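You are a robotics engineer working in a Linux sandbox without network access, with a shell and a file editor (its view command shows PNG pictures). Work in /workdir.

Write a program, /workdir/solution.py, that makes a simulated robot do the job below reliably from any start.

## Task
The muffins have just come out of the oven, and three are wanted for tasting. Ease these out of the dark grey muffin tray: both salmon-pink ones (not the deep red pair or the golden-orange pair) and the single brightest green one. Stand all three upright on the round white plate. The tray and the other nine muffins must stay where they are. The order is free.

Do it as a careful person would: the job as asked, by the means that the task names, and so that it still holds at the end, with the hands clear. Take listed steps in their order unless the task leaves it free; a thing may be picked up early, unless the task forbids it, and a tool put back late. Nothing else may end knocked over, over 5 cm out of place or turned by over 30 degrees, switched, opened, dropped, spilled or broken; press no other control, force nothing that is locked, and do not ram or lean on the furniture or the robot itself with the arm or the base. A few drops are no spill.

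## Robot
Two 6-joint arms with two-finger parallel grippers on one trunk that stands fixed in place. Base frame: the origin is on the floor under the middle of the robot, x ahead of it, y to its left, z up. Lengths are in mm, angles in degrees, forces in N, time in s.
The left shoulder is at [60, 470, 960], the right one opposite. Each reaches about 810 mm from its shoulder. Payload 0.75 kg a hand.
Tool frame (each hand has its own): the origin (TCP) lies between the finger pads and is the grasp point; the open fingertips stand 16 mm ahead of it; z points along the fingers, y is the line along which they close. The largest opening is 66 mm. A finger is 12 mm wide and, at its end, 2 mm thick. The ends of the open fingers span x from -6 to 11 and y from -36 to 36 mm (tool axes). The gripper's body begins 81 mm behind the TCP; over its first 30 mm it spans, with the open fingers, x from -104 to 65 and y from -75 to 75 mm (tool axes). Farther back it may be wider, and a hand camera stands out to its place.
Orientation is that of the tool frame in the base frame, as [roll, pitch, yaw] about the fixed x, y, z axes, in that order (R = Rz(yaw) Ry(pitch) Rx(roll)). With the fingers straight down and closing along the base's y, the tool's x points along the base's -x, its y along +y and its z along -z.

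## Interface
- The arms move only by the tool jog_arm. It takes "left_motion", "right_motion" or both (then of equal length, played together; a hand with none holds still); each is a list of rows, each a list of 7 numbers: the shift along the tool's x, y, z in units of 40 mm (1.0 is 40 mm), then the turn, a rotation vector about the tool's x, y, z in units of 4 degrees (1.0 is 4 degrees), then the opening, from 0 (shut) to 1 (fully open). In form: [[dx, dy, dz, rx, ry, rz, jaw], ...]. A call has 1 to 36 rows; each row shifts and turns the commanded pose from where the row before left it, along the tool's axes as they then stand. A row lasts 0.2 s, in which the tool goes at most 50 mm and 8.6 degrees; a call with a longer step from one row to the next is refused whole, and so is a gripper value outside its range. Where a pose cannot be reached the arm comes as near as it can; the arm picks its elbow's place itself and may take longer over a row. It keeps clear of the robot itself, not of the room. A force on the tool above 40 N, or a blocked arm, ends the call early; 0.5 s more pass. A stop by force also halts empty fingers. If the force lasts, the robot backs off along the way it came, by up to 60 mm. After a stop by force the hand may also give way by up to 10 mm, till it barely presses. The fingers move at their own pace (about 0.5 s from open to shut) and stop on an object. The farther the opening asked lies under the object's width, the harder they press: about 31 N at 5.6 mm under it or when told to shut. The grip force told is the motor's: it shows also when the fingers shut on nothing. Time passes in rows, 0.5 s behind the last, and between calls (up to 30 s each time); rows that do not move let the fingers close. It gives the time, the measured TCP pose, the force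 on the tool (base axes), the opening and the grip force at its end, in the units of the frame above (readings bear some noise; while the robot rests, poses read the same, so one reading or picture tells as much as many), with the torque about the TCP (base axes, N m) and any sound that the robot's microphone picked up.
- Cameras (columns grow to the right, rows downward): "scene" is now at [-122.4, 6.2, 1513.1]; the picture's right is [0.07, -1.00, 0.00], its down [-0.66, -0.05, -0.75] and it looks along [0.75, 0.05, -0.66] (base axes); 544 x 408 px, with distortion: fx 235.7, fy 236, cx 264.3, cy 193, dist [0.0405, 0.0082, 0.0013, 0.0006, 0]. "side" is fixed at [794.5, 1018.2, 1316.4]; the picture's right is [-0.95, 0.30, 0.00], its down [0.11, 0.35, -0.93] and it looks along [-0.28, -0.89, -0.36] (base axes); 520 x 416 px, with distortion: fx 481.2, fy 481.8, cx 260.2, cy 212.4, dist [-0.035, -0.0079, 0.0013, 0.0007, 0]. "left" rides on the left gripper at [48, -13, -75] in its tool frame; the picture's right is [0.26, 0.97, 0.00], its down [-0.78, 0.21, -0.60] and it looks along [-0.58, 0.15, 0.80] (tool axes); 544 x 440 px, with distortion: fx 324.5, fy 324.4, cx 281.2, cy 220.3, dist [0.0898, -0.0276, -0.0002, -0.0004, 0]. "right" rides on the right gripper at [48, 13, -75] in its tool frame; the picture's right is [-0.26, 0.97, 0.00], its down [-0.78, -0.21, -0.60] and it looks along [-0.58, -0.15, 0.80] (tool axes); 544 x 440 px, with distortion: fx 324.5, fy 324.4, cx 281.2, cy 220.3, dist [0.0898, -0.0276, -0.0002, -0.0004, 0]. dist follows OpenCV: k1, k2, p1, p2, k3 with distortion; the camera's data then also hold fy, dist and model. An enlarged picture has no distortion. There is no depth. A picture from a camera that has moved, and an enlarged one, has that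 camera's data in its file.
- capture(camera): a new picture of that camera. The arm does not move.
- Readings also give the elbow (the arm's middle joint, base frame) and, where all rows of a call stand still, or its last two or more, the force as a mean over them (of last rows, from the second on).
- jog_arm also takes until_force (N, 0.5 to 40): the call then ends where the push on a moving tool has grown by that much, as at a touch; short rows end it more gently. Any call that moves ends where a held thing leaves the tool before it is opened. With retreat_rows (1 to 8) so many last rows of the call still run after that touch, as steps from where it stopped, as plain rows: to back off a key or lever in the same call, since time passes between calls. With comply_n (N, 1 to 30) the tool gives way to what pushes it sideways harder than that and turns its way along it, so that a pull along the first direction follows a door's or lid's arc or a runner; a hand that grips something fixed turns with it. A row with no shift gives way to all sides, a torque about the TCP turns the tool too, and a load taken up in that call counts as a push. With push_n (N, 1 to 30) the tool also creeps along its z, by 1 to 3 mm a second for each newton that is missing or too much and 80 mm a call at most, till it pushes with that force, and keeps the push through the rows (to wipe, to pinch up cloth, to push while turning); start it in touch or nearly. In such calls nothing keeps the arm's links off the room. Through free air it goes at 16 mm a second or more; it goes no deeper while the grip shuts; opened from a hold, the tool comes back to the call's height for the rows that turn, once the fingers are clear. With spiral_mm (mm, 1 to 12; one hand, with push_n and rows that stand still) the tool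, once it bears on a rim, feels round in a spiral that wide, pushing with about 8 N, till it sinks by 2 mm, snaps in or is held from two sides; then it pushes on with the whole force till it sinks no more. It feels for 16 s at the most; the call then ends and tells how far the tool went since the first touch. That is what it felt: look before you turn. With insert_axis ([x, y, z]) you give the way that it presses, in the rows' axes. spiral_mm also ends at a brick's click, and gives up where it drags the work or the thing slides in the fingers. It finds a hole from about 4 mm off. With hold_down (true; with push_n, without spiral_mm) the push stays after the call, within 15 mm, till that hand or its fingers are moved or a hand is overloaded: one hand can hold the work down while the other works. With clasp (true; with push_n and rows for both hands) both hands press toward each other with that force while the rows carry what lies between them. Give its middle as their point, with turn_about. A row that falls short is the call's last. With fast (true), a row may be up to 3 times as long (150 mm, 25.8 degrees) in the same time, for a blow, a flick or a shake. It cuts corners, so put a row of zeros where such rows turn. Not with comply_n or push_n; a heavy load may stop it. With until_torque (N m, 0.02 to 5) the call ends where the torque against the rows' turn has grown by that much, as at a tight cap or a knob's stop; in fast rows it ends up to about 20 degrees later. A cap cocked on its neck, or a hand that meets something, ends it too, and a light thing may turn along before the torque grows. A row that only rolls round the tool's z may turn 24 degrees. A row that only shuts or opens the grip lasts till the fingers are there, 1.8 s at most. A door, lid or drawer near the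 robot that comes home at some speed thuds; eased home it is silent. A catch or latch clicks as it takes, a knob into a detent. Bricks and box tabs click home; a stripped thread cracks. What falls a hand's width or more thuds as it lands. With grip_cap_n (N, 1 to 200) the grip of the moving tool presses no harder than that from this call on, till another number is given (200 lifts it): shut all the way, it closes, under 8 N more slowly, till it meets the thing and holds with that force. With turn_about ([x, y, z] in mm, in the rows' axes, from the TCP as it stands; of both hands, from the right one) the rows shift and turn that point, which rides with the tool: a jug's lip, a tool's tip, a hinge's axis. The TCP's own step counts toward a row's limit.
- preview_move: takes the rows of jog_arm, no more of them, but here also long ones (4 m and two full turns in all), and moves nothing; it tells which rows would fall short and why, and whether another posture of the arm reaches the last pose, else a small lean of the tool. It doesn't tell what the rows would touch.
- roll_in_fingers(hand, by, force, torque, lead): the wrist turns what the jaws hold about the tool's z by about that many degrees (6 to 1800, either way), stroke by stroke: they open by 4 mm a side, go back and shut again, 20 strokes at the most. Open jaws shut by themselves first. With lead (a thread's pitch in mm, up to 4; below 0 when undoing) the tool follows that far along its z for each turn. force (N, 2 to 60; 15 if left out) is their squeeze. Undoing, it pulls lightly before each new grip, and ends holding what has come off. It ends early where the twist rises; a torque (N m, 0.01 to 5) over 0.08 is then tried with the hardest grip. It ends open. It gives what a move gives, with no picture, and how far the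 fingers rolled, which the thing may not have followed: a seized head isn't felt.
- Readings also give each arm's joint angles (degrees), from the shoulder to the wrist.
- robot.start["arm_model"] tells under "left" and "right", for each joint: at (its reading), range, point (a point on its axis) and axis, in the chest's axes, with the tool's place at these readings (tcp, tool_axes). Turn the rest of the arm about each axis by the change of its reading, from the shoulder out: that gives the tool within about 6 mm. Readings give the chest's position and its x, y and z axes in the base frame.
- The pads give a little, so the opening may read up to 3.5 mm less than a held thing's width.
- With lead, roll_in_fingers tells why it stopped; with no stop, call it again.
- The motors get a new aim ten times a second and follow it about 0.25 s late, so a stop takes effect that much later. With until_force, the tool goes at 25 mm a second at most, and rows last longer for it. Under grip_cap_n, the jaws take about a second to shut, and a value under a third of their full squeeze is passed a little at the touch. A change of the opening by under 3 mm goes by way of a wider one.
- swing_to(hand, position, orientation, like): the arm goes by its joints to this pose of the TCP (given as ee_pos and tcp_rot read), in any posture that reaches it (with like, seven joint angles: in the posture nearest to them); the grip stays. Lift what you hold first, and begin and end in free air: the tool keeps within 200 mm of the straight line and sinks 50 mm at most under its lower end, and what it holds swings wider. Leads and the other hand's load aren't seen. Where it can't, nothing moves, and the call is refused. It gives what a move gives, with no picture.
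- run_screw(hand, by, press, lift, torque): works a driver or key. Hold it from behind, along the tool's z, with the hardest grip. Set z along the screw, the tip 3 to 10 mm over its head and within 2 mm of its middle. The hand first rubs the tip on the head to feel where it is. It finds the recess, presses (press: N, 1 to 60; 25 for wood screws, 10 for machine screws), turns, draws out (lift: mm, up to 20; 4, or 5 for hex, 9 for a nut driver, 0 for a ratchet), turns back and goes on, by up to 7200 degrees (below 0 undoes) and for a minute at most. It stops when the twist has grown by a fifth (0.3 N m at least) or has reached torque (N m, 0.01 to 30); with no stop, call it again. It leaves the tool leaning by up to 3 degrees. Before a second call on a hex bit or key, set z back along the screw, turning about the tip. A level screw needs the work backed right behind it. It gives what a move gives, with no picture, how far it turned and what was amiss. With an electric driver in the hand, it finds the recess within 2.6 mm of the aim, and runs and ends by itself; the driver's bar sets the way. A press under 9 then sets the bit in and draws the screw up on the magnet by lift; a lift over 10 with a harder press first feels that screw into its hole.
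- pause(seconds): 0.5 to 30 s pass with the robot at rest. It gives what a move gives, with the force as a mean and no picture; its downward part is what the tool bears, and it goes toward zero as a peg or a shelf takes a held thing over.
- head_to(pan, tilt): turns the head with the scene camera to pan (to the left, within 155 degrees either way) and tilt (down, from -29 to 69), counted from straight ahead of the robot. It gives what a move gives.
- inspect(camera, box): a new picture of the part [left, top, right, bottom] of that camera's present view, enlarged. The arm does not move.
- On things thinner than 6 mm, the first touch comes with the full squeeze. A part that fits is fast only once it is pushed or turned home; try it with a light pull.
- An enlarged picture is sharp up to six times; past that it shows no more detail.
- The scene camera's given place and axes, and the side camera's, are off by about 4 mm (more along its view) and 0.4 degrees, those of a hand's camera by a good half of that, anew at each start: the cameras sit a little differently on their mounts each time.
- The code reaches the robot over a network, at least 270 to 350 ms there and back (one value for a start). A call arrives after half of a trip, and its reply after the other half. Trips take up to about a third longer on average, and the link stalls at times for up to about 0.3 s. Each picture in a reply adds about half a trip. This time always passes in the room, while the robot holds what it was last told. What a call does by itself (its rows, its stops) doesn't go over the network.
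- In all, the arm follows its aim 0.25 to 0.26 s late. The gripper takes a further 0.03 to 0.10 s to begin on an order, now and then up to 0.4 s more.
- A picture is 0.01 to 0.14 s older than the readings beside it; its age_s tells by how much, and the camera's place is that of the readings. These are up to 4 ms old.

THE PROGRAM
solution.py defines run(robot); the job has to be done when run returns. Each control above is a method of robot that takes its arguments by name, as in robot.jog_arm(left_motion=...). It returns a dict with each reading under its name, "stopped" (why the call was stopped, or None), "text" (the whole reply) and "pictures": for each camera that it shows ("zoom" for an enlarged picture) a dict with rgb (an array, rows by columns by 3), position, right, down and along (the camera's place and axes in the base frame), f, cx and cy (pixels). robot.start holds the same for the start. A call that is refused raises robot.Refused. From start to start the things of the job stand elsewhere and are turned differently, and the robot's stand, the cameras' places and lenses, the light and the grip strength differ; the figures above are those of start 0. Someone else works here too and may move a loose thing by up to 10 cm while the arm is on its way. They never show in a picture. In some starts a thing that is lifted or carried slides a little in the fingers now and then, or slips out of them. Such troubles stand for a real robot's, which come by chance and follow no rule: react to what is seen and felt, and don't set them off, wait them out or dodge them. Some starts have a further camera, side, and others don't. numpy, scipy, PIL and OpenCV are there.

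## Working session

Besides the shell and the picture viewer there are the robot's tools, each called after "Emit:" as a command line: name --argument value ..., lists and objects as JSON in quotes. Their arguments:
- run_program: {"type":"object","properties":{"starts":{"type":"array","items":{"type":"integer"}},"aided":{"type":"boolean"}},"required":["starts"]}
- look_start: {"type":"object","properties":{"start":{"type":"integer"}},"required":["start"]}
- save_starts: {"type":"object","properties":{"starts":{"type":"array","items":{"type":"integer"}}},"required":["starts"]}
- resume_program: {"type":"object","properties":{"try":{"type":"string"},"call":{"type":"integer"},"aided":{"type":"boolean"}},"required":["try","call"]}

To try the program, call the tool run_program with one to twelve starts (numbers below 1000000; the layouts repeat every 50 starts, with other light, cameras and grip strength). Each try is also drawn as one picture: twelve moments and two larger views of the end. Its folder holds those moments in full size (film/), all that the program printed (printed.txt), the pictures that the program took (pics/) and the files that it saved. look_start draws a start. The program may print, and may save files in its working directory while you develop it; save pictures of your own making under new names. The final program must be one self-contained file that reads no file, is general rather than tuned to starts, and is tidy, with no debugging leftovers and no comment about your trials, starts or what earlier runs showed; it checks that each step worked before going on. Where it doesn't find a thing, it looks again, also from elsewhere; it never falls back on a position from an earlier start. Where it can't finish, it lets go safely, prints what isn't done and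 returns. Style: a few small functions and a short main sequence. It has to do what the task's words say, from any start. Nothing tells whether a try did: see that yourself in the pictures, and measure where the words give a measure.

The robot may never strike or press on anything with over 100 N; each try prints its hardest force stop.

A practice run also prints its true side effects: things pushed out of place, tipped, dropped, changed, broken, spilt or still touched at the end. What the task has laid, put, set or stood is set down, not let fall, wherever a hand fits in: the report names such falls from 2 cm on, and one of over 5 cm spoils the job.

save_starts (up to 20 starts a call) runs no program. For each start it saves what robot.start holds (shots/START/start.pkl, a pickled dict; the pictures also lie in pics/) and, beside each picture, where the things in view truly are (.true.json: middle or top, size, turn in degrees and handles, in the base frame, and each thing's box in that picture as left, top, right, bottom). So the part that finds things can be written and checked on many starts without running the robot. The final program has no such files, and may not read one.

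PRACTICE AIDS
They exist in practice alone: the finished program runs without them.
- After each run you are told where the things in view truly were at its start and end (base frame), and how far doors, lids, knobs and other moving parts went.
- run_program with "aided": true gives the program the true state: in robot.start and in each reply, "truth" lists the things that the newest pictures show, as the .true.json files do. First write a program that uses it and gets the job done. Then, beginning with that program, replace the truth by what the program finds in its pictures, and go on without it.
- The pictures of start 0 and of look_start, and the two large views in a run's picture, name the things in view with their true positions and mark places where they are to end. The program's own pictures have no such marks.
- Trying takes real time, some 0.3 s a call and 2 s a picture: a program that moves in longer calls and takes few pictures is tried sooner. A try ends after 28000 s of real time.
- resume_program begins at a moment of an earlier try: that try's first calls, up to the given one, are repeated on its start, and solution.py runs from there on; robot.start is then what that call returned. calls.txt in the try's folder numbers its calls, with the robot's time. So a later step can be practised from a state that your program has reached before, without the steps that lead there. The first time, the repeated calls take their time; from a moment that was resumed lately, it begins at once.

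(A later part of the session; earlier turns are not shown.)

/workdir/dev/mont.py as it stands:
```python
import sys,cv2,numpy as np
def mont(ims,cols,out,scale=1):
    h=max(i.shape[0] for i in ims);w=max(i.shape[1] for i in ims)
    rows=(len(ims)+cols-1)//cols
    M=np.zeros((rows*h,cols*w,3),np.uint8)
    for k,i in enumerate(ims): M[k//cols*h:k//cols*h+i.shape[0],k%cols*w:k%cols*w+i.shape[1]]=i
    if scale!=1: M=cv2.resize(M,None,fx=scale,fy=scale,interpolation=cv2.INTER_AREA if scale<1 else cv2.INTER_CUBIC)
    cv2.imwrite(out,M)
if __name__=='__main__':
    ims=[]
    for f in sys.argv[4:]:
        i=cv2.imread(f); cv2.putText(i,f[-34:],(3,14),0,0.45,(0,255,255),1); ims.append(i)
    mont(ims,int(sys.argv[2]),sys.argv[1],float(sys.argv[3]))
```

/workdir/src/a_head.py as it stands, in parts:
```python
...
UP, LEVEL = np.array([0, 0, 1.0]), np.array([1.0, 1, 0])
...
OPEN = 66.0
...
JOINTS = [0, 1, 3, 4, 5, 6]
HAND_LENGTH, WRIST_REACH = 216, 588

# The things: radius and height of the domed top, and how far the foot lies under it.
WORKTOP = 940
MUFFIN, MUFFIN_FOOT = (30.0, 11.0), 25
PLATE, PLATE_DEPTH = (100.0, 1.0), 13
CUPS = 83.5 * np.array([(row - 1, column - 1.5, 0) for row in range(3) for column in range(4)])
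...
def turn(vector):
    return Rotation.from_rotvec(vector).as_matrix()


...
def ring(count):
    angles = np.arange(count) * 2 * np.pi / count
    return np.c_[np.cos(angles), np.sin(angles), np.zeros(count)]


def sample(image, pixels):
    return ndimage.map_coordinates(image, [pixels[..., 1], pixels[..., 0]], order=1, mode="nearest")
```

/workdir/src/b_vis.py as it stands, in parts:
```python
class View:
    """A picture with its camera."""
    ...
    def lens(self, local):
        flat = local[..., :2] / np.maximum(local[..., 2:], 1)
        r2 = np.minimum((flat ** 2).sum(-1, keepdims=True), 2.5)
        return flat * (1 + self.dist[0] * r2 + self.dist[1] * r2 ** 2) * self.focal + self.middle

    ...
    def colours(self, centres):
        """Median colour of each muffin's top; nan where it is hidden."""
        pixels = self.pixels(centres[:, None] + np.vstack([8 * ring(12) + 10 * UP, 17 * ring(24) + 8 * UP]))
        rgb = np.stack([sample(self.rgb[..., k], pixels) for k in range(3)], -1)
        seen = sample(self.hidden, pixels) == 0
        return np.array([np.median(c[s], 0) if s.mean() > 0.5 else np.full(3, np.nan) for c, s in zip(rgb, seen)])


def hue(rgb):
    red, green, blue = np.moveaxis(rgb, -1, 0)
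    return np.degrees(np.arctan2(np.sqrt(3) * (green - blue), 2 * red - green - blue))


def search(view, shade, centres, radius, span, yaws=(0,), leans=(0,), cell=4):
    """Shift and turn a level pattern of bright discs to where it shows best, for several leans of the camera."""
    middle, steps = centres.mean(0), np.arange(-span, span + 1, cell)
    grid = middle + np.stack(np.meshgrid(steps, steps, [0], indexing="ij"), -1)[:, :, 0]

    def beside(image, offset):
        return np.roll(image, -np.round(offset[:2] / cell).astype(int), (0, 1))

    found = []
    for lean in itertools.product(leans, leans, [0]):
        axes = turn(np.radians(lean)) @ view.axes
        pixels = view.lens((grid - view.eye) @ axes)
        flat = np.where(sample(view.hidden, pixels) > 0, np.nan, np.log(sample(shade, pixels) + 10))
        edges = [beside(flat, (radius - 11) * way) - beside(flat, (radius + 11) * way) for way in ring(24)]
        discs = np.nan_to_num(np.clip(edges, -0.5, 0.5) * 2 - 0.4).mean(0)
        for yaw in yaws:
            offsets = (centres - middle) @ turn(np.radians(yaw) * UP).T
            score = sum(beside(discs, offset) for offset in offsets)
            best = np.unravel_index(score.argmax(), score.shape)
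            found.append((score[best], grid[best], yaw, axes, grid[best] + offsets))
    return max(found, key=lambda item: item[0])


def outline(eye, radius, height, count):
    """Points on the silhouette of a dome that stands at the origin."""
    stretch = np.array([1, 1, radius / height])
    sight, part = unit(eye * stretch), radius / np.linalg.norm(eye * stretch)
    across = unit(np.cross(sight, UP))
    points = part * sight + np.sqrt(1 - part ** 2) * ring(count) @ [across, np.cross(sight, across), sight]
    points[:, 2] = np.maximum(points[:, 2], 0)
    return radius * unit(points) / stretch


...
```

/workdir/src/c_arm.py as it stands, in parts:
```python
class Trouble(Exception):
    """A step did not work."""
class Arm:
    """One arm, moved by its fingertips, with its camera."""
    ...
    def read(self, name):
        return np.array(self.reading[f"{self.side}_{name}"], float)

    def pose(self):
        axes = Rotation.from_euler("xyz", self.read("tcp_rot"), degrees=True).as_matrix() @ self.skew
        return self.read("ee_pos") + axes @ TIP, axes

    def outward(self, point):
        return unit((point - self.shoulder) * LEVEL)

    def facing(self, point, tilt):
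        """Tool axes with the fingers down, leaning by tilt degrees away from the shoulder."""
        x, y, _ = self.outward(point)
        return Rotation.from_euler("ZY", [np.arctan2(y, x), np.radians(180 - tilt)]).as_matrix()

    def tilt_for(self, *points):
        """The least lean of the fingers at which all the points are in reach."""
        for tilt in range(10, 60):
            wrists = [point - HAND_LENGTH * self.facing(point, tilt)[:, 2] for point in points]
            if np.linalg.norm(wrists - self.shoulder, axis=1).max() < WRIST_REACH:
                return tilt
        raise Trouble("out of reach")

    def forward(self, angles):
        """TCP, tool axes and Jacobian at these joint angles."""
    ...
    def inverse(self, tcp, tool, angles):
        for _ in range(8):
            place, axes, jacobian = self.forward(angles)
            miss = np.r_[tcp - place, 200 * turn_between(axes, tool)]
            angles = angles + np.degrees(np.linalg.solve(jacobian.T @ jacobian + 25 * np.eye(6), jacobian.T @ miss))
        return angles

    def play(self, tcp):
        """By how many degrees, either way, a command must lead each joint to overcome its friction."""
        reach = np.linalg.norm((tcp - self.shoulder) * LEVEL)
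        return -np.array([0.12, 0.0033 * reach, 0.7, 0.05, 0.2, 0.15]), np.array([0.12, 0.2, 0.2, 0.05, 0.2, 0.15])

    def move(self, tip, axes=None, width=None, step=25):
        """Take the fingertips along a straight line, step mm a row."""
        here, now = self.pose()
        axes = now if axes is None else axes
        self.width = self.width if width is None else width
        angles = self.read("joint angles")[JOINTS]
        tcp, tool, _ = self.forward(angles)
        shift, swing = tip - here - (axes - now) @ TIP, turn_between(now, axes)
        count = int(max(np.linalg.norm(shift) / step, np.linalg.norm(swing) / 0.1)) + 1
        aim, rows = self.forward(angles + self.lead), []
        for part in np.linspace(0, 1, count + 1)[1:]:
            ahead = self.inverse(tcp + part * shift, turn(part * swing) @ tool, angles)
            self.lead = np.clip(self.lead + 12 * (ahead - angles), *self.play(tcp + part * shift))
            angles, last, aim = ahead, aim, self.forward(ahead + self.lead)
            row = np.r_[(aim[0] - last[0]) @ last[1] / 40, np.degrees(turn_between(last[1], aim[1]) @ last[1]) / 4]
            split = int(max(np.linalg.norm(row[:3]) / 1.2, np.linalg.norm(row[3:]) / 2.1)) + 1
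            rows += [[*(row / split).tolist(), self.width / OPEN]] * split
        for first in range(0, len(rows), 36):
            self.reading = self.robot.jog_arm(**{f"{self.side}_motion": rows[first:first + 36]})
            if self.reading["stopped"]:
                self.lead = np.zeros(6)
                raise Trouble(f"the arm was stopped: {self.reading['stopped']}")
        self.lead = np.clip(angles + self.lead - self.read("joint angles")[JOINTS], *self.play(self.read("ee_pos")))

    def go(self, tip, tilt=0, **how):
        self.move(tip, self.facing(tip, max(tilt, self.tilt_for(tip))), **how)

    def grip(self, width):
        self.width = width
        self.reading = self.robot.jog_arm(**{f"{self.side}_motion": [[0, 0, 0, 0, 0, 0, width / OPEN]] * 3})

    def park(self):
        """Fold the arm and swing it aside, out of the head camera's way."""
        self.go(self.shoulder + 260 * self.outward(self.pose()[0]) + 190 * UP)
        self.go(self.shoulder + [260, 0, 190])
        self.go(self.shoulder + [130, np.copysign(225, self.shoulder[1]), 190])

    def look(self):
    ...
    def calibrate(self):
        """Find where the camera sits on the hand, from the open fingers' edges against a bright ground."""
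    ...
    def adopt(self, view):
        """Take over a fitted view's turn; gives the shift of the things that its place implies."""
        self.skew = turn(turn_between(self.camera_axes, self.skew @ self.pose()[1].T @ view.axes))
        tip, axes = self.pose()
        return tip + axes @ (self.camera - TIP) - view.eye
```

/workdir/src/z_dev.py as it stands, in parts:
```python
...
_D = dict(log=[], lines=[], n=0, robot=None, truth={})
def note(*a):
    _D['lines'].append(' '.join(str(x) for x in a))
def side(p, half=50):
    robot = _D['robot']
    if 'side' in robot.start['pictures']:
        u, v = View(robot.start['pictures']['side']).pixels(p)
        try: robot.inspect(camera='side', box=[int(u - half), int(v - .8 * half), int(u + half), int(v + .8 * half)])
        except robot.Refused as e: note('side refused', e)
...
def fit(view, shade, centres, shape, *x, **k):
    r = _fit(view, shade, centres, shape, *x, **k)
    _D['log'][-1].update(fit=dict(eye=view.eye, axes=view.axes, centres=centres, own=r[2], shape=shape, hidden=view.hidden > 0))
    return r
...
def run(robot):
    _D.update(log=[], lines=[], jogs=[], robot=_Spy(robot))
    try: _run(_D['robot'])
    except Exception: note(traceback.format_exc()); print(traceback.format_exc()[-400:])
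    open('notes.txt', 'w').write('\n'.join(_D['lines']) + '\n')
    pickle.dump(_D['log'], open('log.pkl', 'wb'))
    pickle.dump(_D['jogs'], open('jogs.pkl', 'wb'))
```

View /workdir/dev/m1.png

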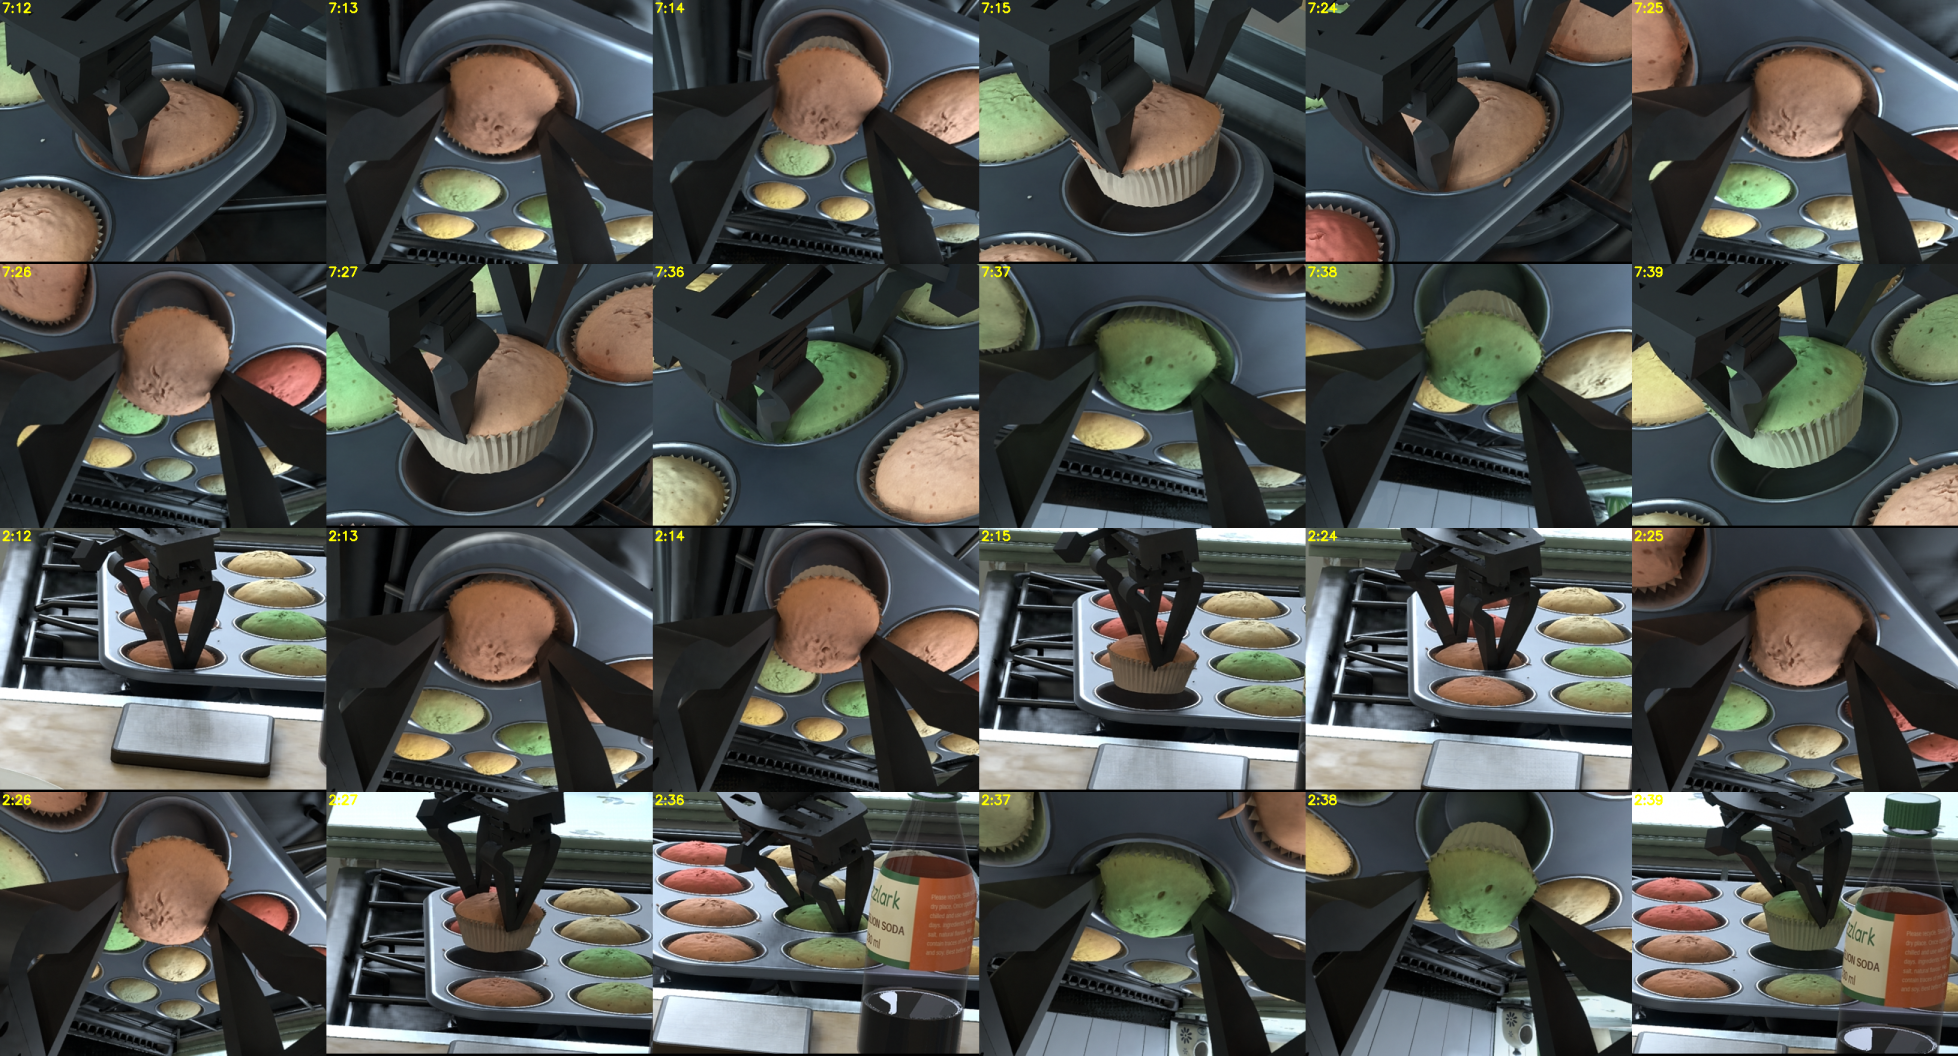

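```bash
cd /workdir && cat > dev/t4.py <<'E'
import pickle,sys,types
exec(open('src/a_head.py').read()+open('src/b_vis.py').read()+open('src/c_arm.py').read())
np.set_printoptions(precision=2,suppress=True,linewidth=200,floatmode='fixed',sign=' ')
def leads(run):
    st=pickle.load(open(f"shots/{int(run.split('start')[1])%50}/start.pkl",'rb'))
    a=Arm(types.SimpleNamespace(start=st),'left'); out=[]; p=None
    for k,b,r in pickle.load(open(f'runs/{run}/jogs.pkl','rb')):
        if 'left_motion' not in k: continue
        q0=np.array(b['left_joint angles'])[JOINTS]; q=np.array(r['left_joint angles'])[JOINTS]
        if p is None: p,R,_=a.forward(q0); qc=q0
        prev=qc
        for row in k['left_motion']:
            p=p+R@np.array(row[:3])*40; R=R@turn(np.radians(np.array(row[3:6])*4)); last=qc; qc=a.inverse(p,R,qc)
        tcp,tool,_=a.forward(q)
        out.append(dict(q=q,dq=q-q0,lead=qc-q,lastrow=qc-last,reach=np.linalg.norm((tcp-a.shoulder)[:2]),F=r['left_contact_force'],n=len(k['left_motion'])))
        if r['stopped'] or 'reach' in r['text']: break
    return out
if __name__=='__main__':
    for o in leads(sys.argv[1])[:int(sys.argv[2])]:
        J=[0,1,2,4]
        print(o['n'],'q',o['q'][J].round().astype(int),'dq',o['dq'][J],'lead',o['lead'][J],'last',o['lastrow'][J[:3]],int(o['reach']))
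E
python3 dev/t4.py 011_start2 50; python3 dev/show.py 4 0.8 010_start7:35..37 011_start7:16,28,40 011_start2:16,28
```

```text
7 q [ 36 -22  92 100] dq [  0.40  -8.20  15.00 -16.90] lead [-0.10 -1.04  0.42 -0.42] last [-0.28 -1.13  2.09] 260
7 q [ -1 -22  92 100] dq [-36.70  -0.50   0.10  -0.30] lead [ 0.44  0.48 -0.42 -0.46] last [-4.92  1.10 -0.85] 259
11 q [-60 -22  92 100] dq [-59.20   0.30   0.60  -0.20] lead [ 0.27  0.03 -0.98 -0.29] last [-4.56  1.92 -1.48] 260
11 q [  0 -20  94  95] dq [59.70  2.00  2.10 -4.10] lead [ 0.80  0.90 -1.15 -0.03] last [ 4.17  2.26 -1.51] 279
8 q [ 35 -10  91  90] dq [35.90  9.30 -3.40 -5.60] lead [ 0.34  0.32  0.08 -0.76] last [ 3.54  2.26 -1.50] 334
15 q [-13  19  66  85] dq [-48.20  29.10 -24.50  -4.60] lead [ 0.06  0.30 -1.15  0.20] last [-1.96  3.73 -4.76] 485
2 q [-14  21  68  81] dq [-0.70  2.50  1.80 -3.90] lead [ 0.08 -0.19  0.58 -0.85] last [-0.33  0.64  1.62] 497
6 q [-15  30  62  79] dq [-1.10  9.30 -6.30 -1.80] lead [-0.03 -0.04 -0.11 -0.94] last [-0.18  1.42 -1.19] 532
1 q [-15  31  64  76] dq [-0.40  0.10  2.60 -3.60] lead [-0.01 -1.81  0.49 -0.68] last [-0.38 -1.67  3.20] 534
1 q [-15  31  65  75] dq [-0.10  0.00  0.50 -1.10] lead [ 0.06 -2.54  0.56 -0.54] last [-0.03 -0.73  0.57] 536
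1 q [-15  30  66  74] dq [ 0.00 -0.30  0.50 -0.60] lead [ 0.24 -2.67  0.64 -0.90] last [ 0.18 -0.43  0.58] 536
5 q [-15  30  67  72] dq [ 0.00 -0.40  1.80 -2.40] lead [ 0.30  0.07  0.58 -0.48] last [ 0.02  0.07  0.35] 537
6 q [-15  30  68  70] dq [ 0.10  0.60  1.00 -1.60] lead [ 0.26  0.84  0.38 -0.36] last [ 0.01  0.24  0.12] 538
3 q [-15  31  69  70] dq [ 0.00  0.30  0.40 -0.30] lead [ 0.26  0.54 -0.02 -0.06] last [ 0.00  0.00 -0.00] 538
8 q [-15  31  61  78] dq [ 0.00 -0.10 -7.30  8.20] lead [ 0.33 -2.41 -0.30 -0.36] last [ 0.01 -0.06 -0.98] 538
6 q [-15  31  67  72] dq [ 0.00  0.10  5.50 -6.10] lead [ 0.02 -0.01  0.09 -0.28] last [-0.01  0.13  0.82] 538
3 q [-15  31  67  72] dq [ 0.00  0.00  0.00  0.00] lead [ 0.02 -0.01  0.09 -0.28] last [-0.00  0.00 -0.00] 538
7 q [-15  31  61  78] dq [-0.10 -0.20 -6.00  6.50] lead [ 0.16 -2.68 -0.17 -0.25] last [ 0.00 -0.07 -0.87] 539
3 q [-15  30  61  78] dq [ 0.00 -0.30  0.00  0.00] lead [ 0.16 -2.38 -0.17 -0.25] last [-0.00 -0.00  0.00] 539
5 q [-23  23  58  89] dq [-8.20 -7.10 -3.00 10.30] lead [ 0.33 -2.17 -0.90  0.21] last [-1.68 -0.91 -1.48] 505
2 q [-23  24  60  85] dq [-0.10  1.20  2.50 -4.00] lead [ 0.57  0.11  0.26 -0.62] last [ 0.05  0.99  1.27] 513
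7 q [-22  35  52  83] dq [ 1.00 10.80 -8.20 -1.60] lead [ 0.56  0.16 -0.99 -0.24] last [ 0.13  1.70 -1.57] 554
2 q [-23  36  53  81] dq [-0.20  1.00  1.10 -2.10] lead [ 0.09 -0.01  0.09 -0.41] last [-0.21  0.41  0.62] 558
1 q [-23  36  55  80] dq [-0.20  0.10  1.30 -1.30] lead [ 0.06  0.22 -0.36 -0.01] last [-0.23  0.33  0.85] 558
1 q [-23  36  55  79] dq [ 0.00  0.10  0.30 -0.40] lead [-0.02  0.15 -0.04 -0.26] last [-0.08  0.03  0.63] 558
4 q [-23  37  56  77] dq [ 0.00  0.30  1.60 -2.00] lead [ 0.09 -0.02  0.34 -0.42] last [ 0.03  0.02  0.46] 559
4 q [-23  37  57  76] dq [-0.10  0.20  0.80 -1.40] lead [ 0.28  0.47  0.66 -0.45] last [ 0.02  0.11  0.27] 561
3 q [-23  37  58  75] dq [ 0.10  0.10  0.60 -0.40] lead [ 0.18  0.37  0.06 -0.05] last [-0.00  0.00 -0.00] 560
8 q [-23  38  48  85] dq [-0.10  0.60 -9.40  9.50] lead [ 0.34 -0.39  0.13 -0.63] last [-0.00  1.15 -1.23] 560
7 q [-23  38  56  78] dq [ 0.00  0.00  7.00 -7.30] lead [ 0.33 -0.81  0.44 -0.50] last [-0.01  0.68  0.88] 562
3 q [-23  38  56  78] dq [ 0.10  0.00  0.00  0.00] lead [ 0.23 -0.81  0.44 -0.50] last [-0.00  0.00 -0.00] 562
7 q [-23  38  50  84] dq [-0.10  0.00 -5.90  6.20] lead [ 0.10 -1.95 -0.85  0.46] last [-0.00  0.18 -1.04] 561
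3 q [-23  38  49  85] dq [ 0.00  0.00 -0.70  0.80] lead [ 0.10 -1.95 -0.15 -0.34] last [ 0.00  0.00 -0.00] 560
4 q [-20  30  51  77] dq [ 3.30 -7.90  2.50 -7.90] lead [ 0.55 -2.96  0.61 -0.99] last [ 0.90 -1.85  0.08] 572
1 q [-20  30  54  72] dq [ 0.10  0.10  3.00 -5.20] lead [ 0.54 -0.17  0.53 -0.68] last [ 0.09  2.89  2.92] 581
7 q [-18  41  44  71] dq [  1.30  11.40 -10.20  -0.50] lead [ 0.40 -0.14 -0.23 -0.55] last [ 0.15  1.85 -1.94] 621
3 q [-19  44  43  69] dq [-0.60  2.30 -0.90 -1.60] lead [-0.09 -0.28  0.03 -1.02] last [-0.30  0.73 -0.23] 629
1 q [-19  44  44  69] dq [-0.50  0.60  0.20 -0.80] lead [-0.07 -0.22  0.50 -0.75] last [-0.49  0.66  0.67] 631
1 q [-19  44  44  68] dq [ 0.00  0.20  0.30 -0.70] lead [ 0.13 -0.11  0.50 -0.80] last [ 0.21  0.30  0.30] 633
4 q [-19  45  44  67] dq [-0.10  0.80  0.30 -1.30] lead [-0.09  0.15  0.55 -0.88] last [-0.02  0.24  0.08] 636
5 q [-20  47  43  65] dq [-0.20  1.60 -1.00 -1.20] lead [ 0.04  0.19 -0.10 -0.34] last [-0.01  0.34 -0.17] 643
3 q [-20  47  43  65] dq [ 0.00  0.00  0.00 -0.10] lead [ 0.04  0.19 -0.10 -0.24] last [ 0.00 -0.00  0.00] 643
8 q [-20  49  32  75] dq [ -0.10   2.00 -11.40   9.70] lead [ 0.22 -0.24 -0.57  0.06] last [ 0.01  0.45 -1.94] 643
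6 q [-20  48  41  67] dq [ 0.00 -1.10  9.30 -7.70] lead [ 0.28 -2.77  0.35 -0.43] last [ 0.01 -0.09  1.25] 643
3 q [-20  47  41  67] dq [ 0.10 -0.20 -0.10  0.10] lead [ 0.18 -2.57  0.45 -0.53] last [-0.00 -0.00  0.00] 643
7 q [-20  50  28  77] dq [  0.00   2.40 -12.60  10.00] lead [ 0.23 -0.12 -0.68  0.17] last [ 0.01  0.71 -2.52] 644
3 q [-20  50  28  78] dq [ 0.00  0.10 -0.20  0.20] lead [ 0.23 -0.22 -0.48 -0.03] last [-0.00 -0.00  0.00] 643
6 q [-12  28  52  83] dq [  7.40 -22.20  24.20   5.50] lead [ 0.49 -2.07 -0.12  0.47] last [ 1.45 -2.57  1.80] 545
2 q [-12  29  56  79] dq [ 0.10  0.90  3.60 -4.10] lead [ 0.03  0.54 -0.44 -0.17] last [-0.06  0.91  1.14] 551
8 q [-10  46  34  85] dq [  1.70  17.70 -21.80   6.20] lead [ 0.24 -0.08 -0.36 -0.18] last [ 0.19  2.72 -3.98] 603
```

View /workdir/dev/m1.png

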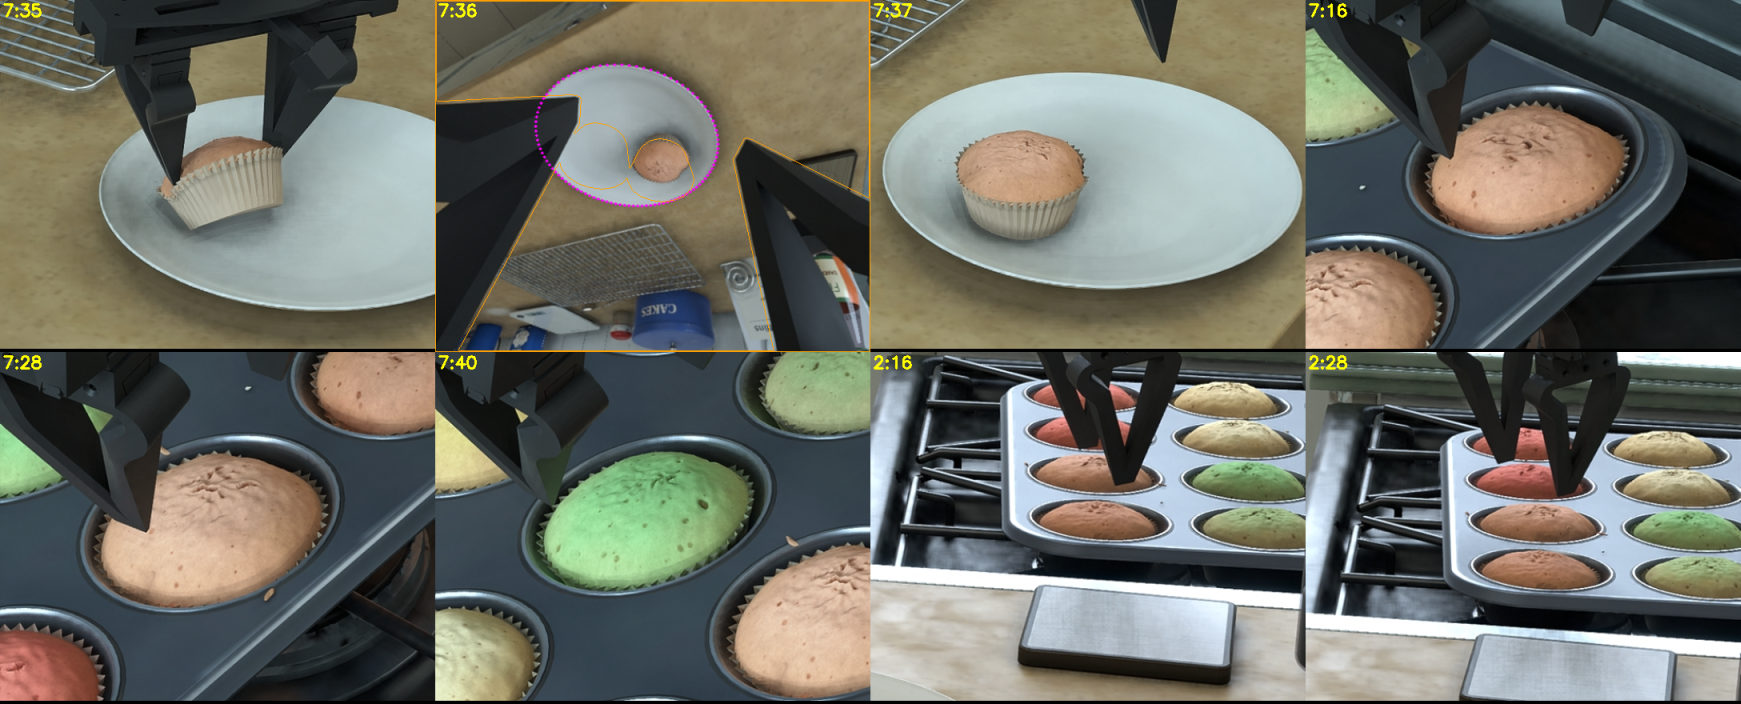

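```bash
cd /workdir && python3 - <<'E'
s=open('src/a_head.py').read()
s=s.replace("HAND_LENGTH, WRIST_REACH = 216, 588\n","HAND_LENGTH, WRIST_REACH = 216, 562\n")
s=s.replace("""MUFFIN, MUFFIN_FOOT = (30.0, 11.0), 25
PLATE, PLATE_DEPTH = (100.0, 1.0), 13""","""MUFFIN, MUFFIN_FOOT = (30.0, 11.0), 23
PLATE, PLATE_DEPTH = (100.0, 1.0), 14""")
open('src/a_head.py','w').write(s)

s=open('src/b_vis.py').read()
a=s.index("def search("); b=s.index("def outline(")
s=s[:a]+'''def search(view, shade, centres, counts, radius, span, yaws=(0,), leans=(0,), cell=4):
    """Shift and turn a level pattern of bright discs, and lean the view, to where they match best.

    Gives the centres there and their mean score."""
    middle, steps = centres.mean(0), np.arange(-span, span + 1, cell)
    grid = middle + np.stack(np.meshgrid(steps, steps, [0], indexing="ij"), -1)[:, :, 0]

    def beside(image, offset):
        return np.roll(image, -np.round(offset[:2] / cell).astype(int), (0, 1))

    found = []
    for lean in itertools.product(leans, leans, [0]):
        axes = turn(np.radians(lean)) @ view.axes
        pixels = view.lens((grid - view.eye) @ axes)
        flat = np.where(sample(view.hidden, pixels) > 0, np.nan, np.log(sample(shade, pixels) + 10))
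        edges = [beside(flat, (radius - 11) * way) - beside(flat, (radius + 11) * way) for way in ring(24)]
        discs = np.nan_to_num(np.clip(edges, -0.5, 0.5) * 2 - 0.4).mean(0)
        for yaw in yaws:
            offsets = (centres - middle) @ turn(np.radians(yaw) * UP).T
            score = np.mean([beside(discs, offset) for offset in offsets[counts]], 0)
            best = np.unravel_index(score.argmax(), score.shape)
            found.append((score[best], axes, grid[best] + offsets))
    score, view.axes, centres = max(found, key=lambda item: item[0])
    return centres, score


'''+s[b:]
open('src/b_vis.py','w').write(s)

s=open('src/c_arm.py').read()
s=s.replace('''            wrists = [point - HAND_LENGTH * self.facing(point, tilt)[:, 2] for point in points]
            if np.linalg.norm(wrists - self.shoulder, axis=1).max() < WRIST_REACH:''','''            wrists = [point - HAND_LENGTH * self.facing(point, tilt) @ self.skew[2] for point in points]
            if np.linalg.norm(wrists - self.shoulder, axis=1).max() < WRIST_REACH + 0.7 * tilt:''')
s=s.replace("return -np.array([0.12, 0.0033 * reach, 0.7, 0.05, 0.2, 0.15]), np.array([0.12, 0.2, 0.2, 0.05, 0.2, 0.15])",
"return -np.array([0.18, 0.0042 * reach, 0.5, 0.05, 0.6, 0.15]), np.array([0.18, 0, 0.45, 0.05, 0, 0.15])")
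s=s.replace('''        for first in range(0, len(rows), 36):''','''        rows += [[0, 0, 0, 0, 0, 0, self.width / OPEN]] * 2
        for first in range(0, len(rows), 36):''')
open('src/c_arm.py','w').write(s)
E
cat > src/d_job.py <<'E'
GRIP = 45
SPOTS = [(16, -38), (16, 38), (-40, 0)]
HEAD_POSES = [(20, 38), (45, 38), (-10, 45), (-40, 38), (20, 55)]


def head_views(robot):
    for pan, tilt in HEAD_POSES:
        robot.head_to(pan=pan, tilt=tilt)
        yield View(robot.capture(camera="scene")["pictures"]["scene"])


def close_up(robot, view, centre, radius):
    pixels = view.pixels(centre + radius * ring(16))
    box = np.clip([pixels.min(0), pixels.max(0)], 0, view.white.shape[::-1])
    return View(robot.inspect(camera="scene", box=box.ravel().astype(int).tolist())["pictures"]["zoom"])


def find_from_head(robot, shade, pattern, counts, shape, yaws=(0,), rise=20):
    for view in head_views(robot):
        centres, score = search(view, getattr(view, shade), pattern, counts, shape[0], 1100, yaws)
        note('head score', round(score, 2))
        if score > 0.15:
            view = close_up(robot, view, centres.mean(0), 220)
            eye = view.eye
            _, swing, _, good = fit(view, getattr(view, shade), centres[counts], shape, [20, 20, rise, 1e-4, 1e-4, 0.1])
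            note('head good', round(np.concatenate(good).mean(), 2))
            if np.concatenate(good).mean() > 0.45:
                return (centres - view.eye) @ swing + eye, view.colours(centres)
    raise Trouble("the tray or the plate is not to be seen")


class Tray:
    def __init__(self, robot):
        self.robot, self.full = robot, np.ones(len(CUPS), bool)
        self.cups, self.colours = find_from_head(robot, "cake", CUPS + [600, 0, WORKTOP], self.full, MUFFIN, range(-90, 90, 3))

    def wanted(self, plate):
        pinks = sorted(np.argsort(hue(self.colours))[2:4], key=lambda i: np.linalg.norm(self.cups[i] - plate))
        return [*pinks, np.argmax(self.colours[:, 1] - self.colours[:, ::2].max(1))]

    def corner(self, plate):
        return self.cups[np.linalg.norm(self.cups - plate, axis=1).argmin()]

    def sight(self, arm, index, wide=False):
        view, cups, angles = arm.look(), self.cups, (-6, -3, 0, 3, 6)
        if wide:
            cups, sc = search(view, view.cake, cups, self.full, MUFFIN[0], 330, angles, angles)
        shift, swing, own, good = fit(view, view.cake, cups[self.full], MUFFIN, [20, 20, 20, 0.1, 0.1, 0.1] if wide else [3, 3, 3, 0.02, 0.02, 0.02])
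        mine = self.full[:index].sum()
        _D['log'][-1].update(colours=view.colours(cups), ref=self.colours, full=self.full.copy(), index=index, wide=wide)
        if np.concatenate(good).mean() < 0.4 or good[mine].sum() < 10:
            raise Trouble("the hand camera lost the muffin")
        self.cups = cups + arm.adopt(view)
        note('tray', self.cups[index], own[mine], 'good', good[mine].sum(), round(np.concatenate(good).mean(), 2), 'shift', shift,
             'off', (arm.pose()[0] - self.cups[index]) @ arm.facing(cups[index], 0) * [-1, 1, -1])
        return self.cups[index] + own[mine] * LEVEL, view.colours(cups)[index]


class Plate:
    def __init__(self, robot):
        self.robot = robot
        self.seen = self.place = find_from_head(robot, "white", np.array([[600, 0, WORKTOP + 20.0]]), [0], PLATE)[0][0]

    def has_moved(self):
        seen = find_from_head(self.robot, "white", self.seen[None], [0], PLATE, rise=0.01)[0][0]
        shift, self.seen = seen - self.seen, seen
        self.place = self.place + shift
        note('plate moved', shift)
        return np.linalg.norm(shift) > 4

    def hover(self, arm, offset, tilt):
        for _ in range(4):
            arm.go(self.place + offset, tilt)
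            if not self.has_moved():
                return
        raise Trouble("the plate does not stay put")

    def sight(self, arm, wide=True):
        view = arm.look()
        centres = search(view, view.white, self.place[None], [0], PLATE[0], 160, leans=(-3, 0, 3))[0]
        shift, swing, _, good = fit(view, view.white, centres, PLATE, [20, 20, 20, 0.02, 0.02, 0.001])
        note('plate good', good[0].sum(), len(good[0]), centres[0] - self.place, shift)
        if good[0].sum() < 35:
            raise Trouble("the hand camera does not find the plate")
        return view, centres[0]

    def measure(self, arm):
        out = arm.outward(self.place)
        self.hover(arm, 65 * UP - 80 * out, arm.tilt_for(self.place))
        c0 = arm.camera
        arm.calibrate()
        note('cam', arm.camera - c0)
        view, centre = self.sight(arm)
        self.place = centre + arm.adopt(view)
        note('plate', self.place)
        return [a * out + b * np.cross(UP, out) for a, b in SPOTS]


def holding(arm, colour):
    view, (tip, axes) = arm.look(), arm.pose()
    pixels = view.pixels(tip - 6 * axes[:, 2] + np.vstack([5 * ring(12), 11 * ring(24)]))
    hues = sample(hue(view.rgb), pixels) - hue(colour)
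    note('holding', np.percentile(hues, [10, 50, 90]), (abs(hues) < 10).mean())
    return (abs(hues) < 10).mean() > 0.5


def look_at_tray(arm, tray, index, tilt):
    arm.go(tray.cups[index] - 70 * arm.outward(tray.cups[index]) + 100 * UP, tilt)
    return tray.sight(arm, index, wide=True)


def pick(arm, tray, index, tilt):
    muffin, colour = look_at_tray(arm, tray, index, min(tilt, 25))
    out = arm.outward(muffin)
    tilt = max(tilt, arm.tilt_for(muffin + 10 * UP))
    note('PICK', index, 'tilt', tilt)
    axes = arm.facing(muffin, tilt)
    for height in (55, 28, 16):
        arm.move(muffin + height * UP - 0.6 * (height - 5) * out, axes, 60, step=10)
        muffin = tray.sight(arm, index)[0]
    for width in (60, 56.5, 53):
        arm.move(muffin + 10 * UP - 3 * out, axes, width, step=5)
        muffin = tray.sight(arm, index)[0]
        arm.move(muffin - 3 * UP - out, axes, step=3)
        note('   depth', (arm.pose()[0] - muffin) @ arm.facing(muffin, 0) * [-1, 1, -1])
        if arm.pose()[0][2] < muffin[2] + 2.5 + 5 * np.sin(np.radians(tilt)):
            break
    arm.move(muffin - 11 * UP, axes, width - 5, step=3)
    note('   depth', (arm.pose()[0] - muffin) @ arm.facing(muffin, 0) * [-1, 1, -1])
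    arm.grip(GRIP)
    note('   hold', (arm.pose()[0] - muffin) @ arm.facing(muffin, 0) * [-1, 1, -1])
    arm.move(muffin + 30 * UP, axes, step=6)
    arm.go(muffin + 65 * UP - 10 * out, tilt, step=10)
    side(muffin + 50 * UP)
    if not holding(arm, colour):
        raise Trouble("the muffin did not come out")
    tray.full[index] = False
    return colour, tilt


def set_down(arm, plate, spot, colour, tilt):
    out = arm.outward(plate.place)
    plate.hover(arm, spot + 45 * UP - 20 * out, tilt)
    if not holding(arm, colour):
        raise Trouble("the muffin slipped out")
    tilt = max(tilt, arm.tilt_for(plate.place + spot))
    note('PLACE tilt', tilt)
    arm.go(plate.place + spot + 15 * UP - 5 * out, tilt, step=10)
    arm.go(plate.place + spot, tilt, step=4)
    side(plate.place + spot)
    arm.grip(OPEN)
    arm.go(plate.place + spot + 45 * UP - 15 * out, tilt, step=8)
    arm.go(plate.place - 140 * out + 140 * UP)
    plate.sight(arm)


def main(robot):
    arm, other = Arm(robot, "left"), Arm(robot, "right")
    other.park()
    arm.park()
    tray, plate = Tray(robot), Plate(robot)
    wanted = tray.wanted(plate.place)
    look_at_tray(arm, tray, wanted[0], 0)
    for index, spot in zip(wanted, plate.measure(arm)):
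        corner = tray.corner(plate.place)
        arm.go(corner - 70 * arm.outward(corner) + 110 * UP)
        colour, tilt = pick(arm, tray, index, arm.tilt_for(plate.place + spot) - 15)
        arm.go(tray.corner(plate.place) + 65 * UP - 10 * arm.outward(corner), tilt)
        set_down(arm, plate, spot, colour, tilt)
    arm.park()
    plate.has_moved()


E
cat src/[a-d]_*.py src/z_dev.py > solution.py; python3 -c "import solution"
```

```text
(no output)
```

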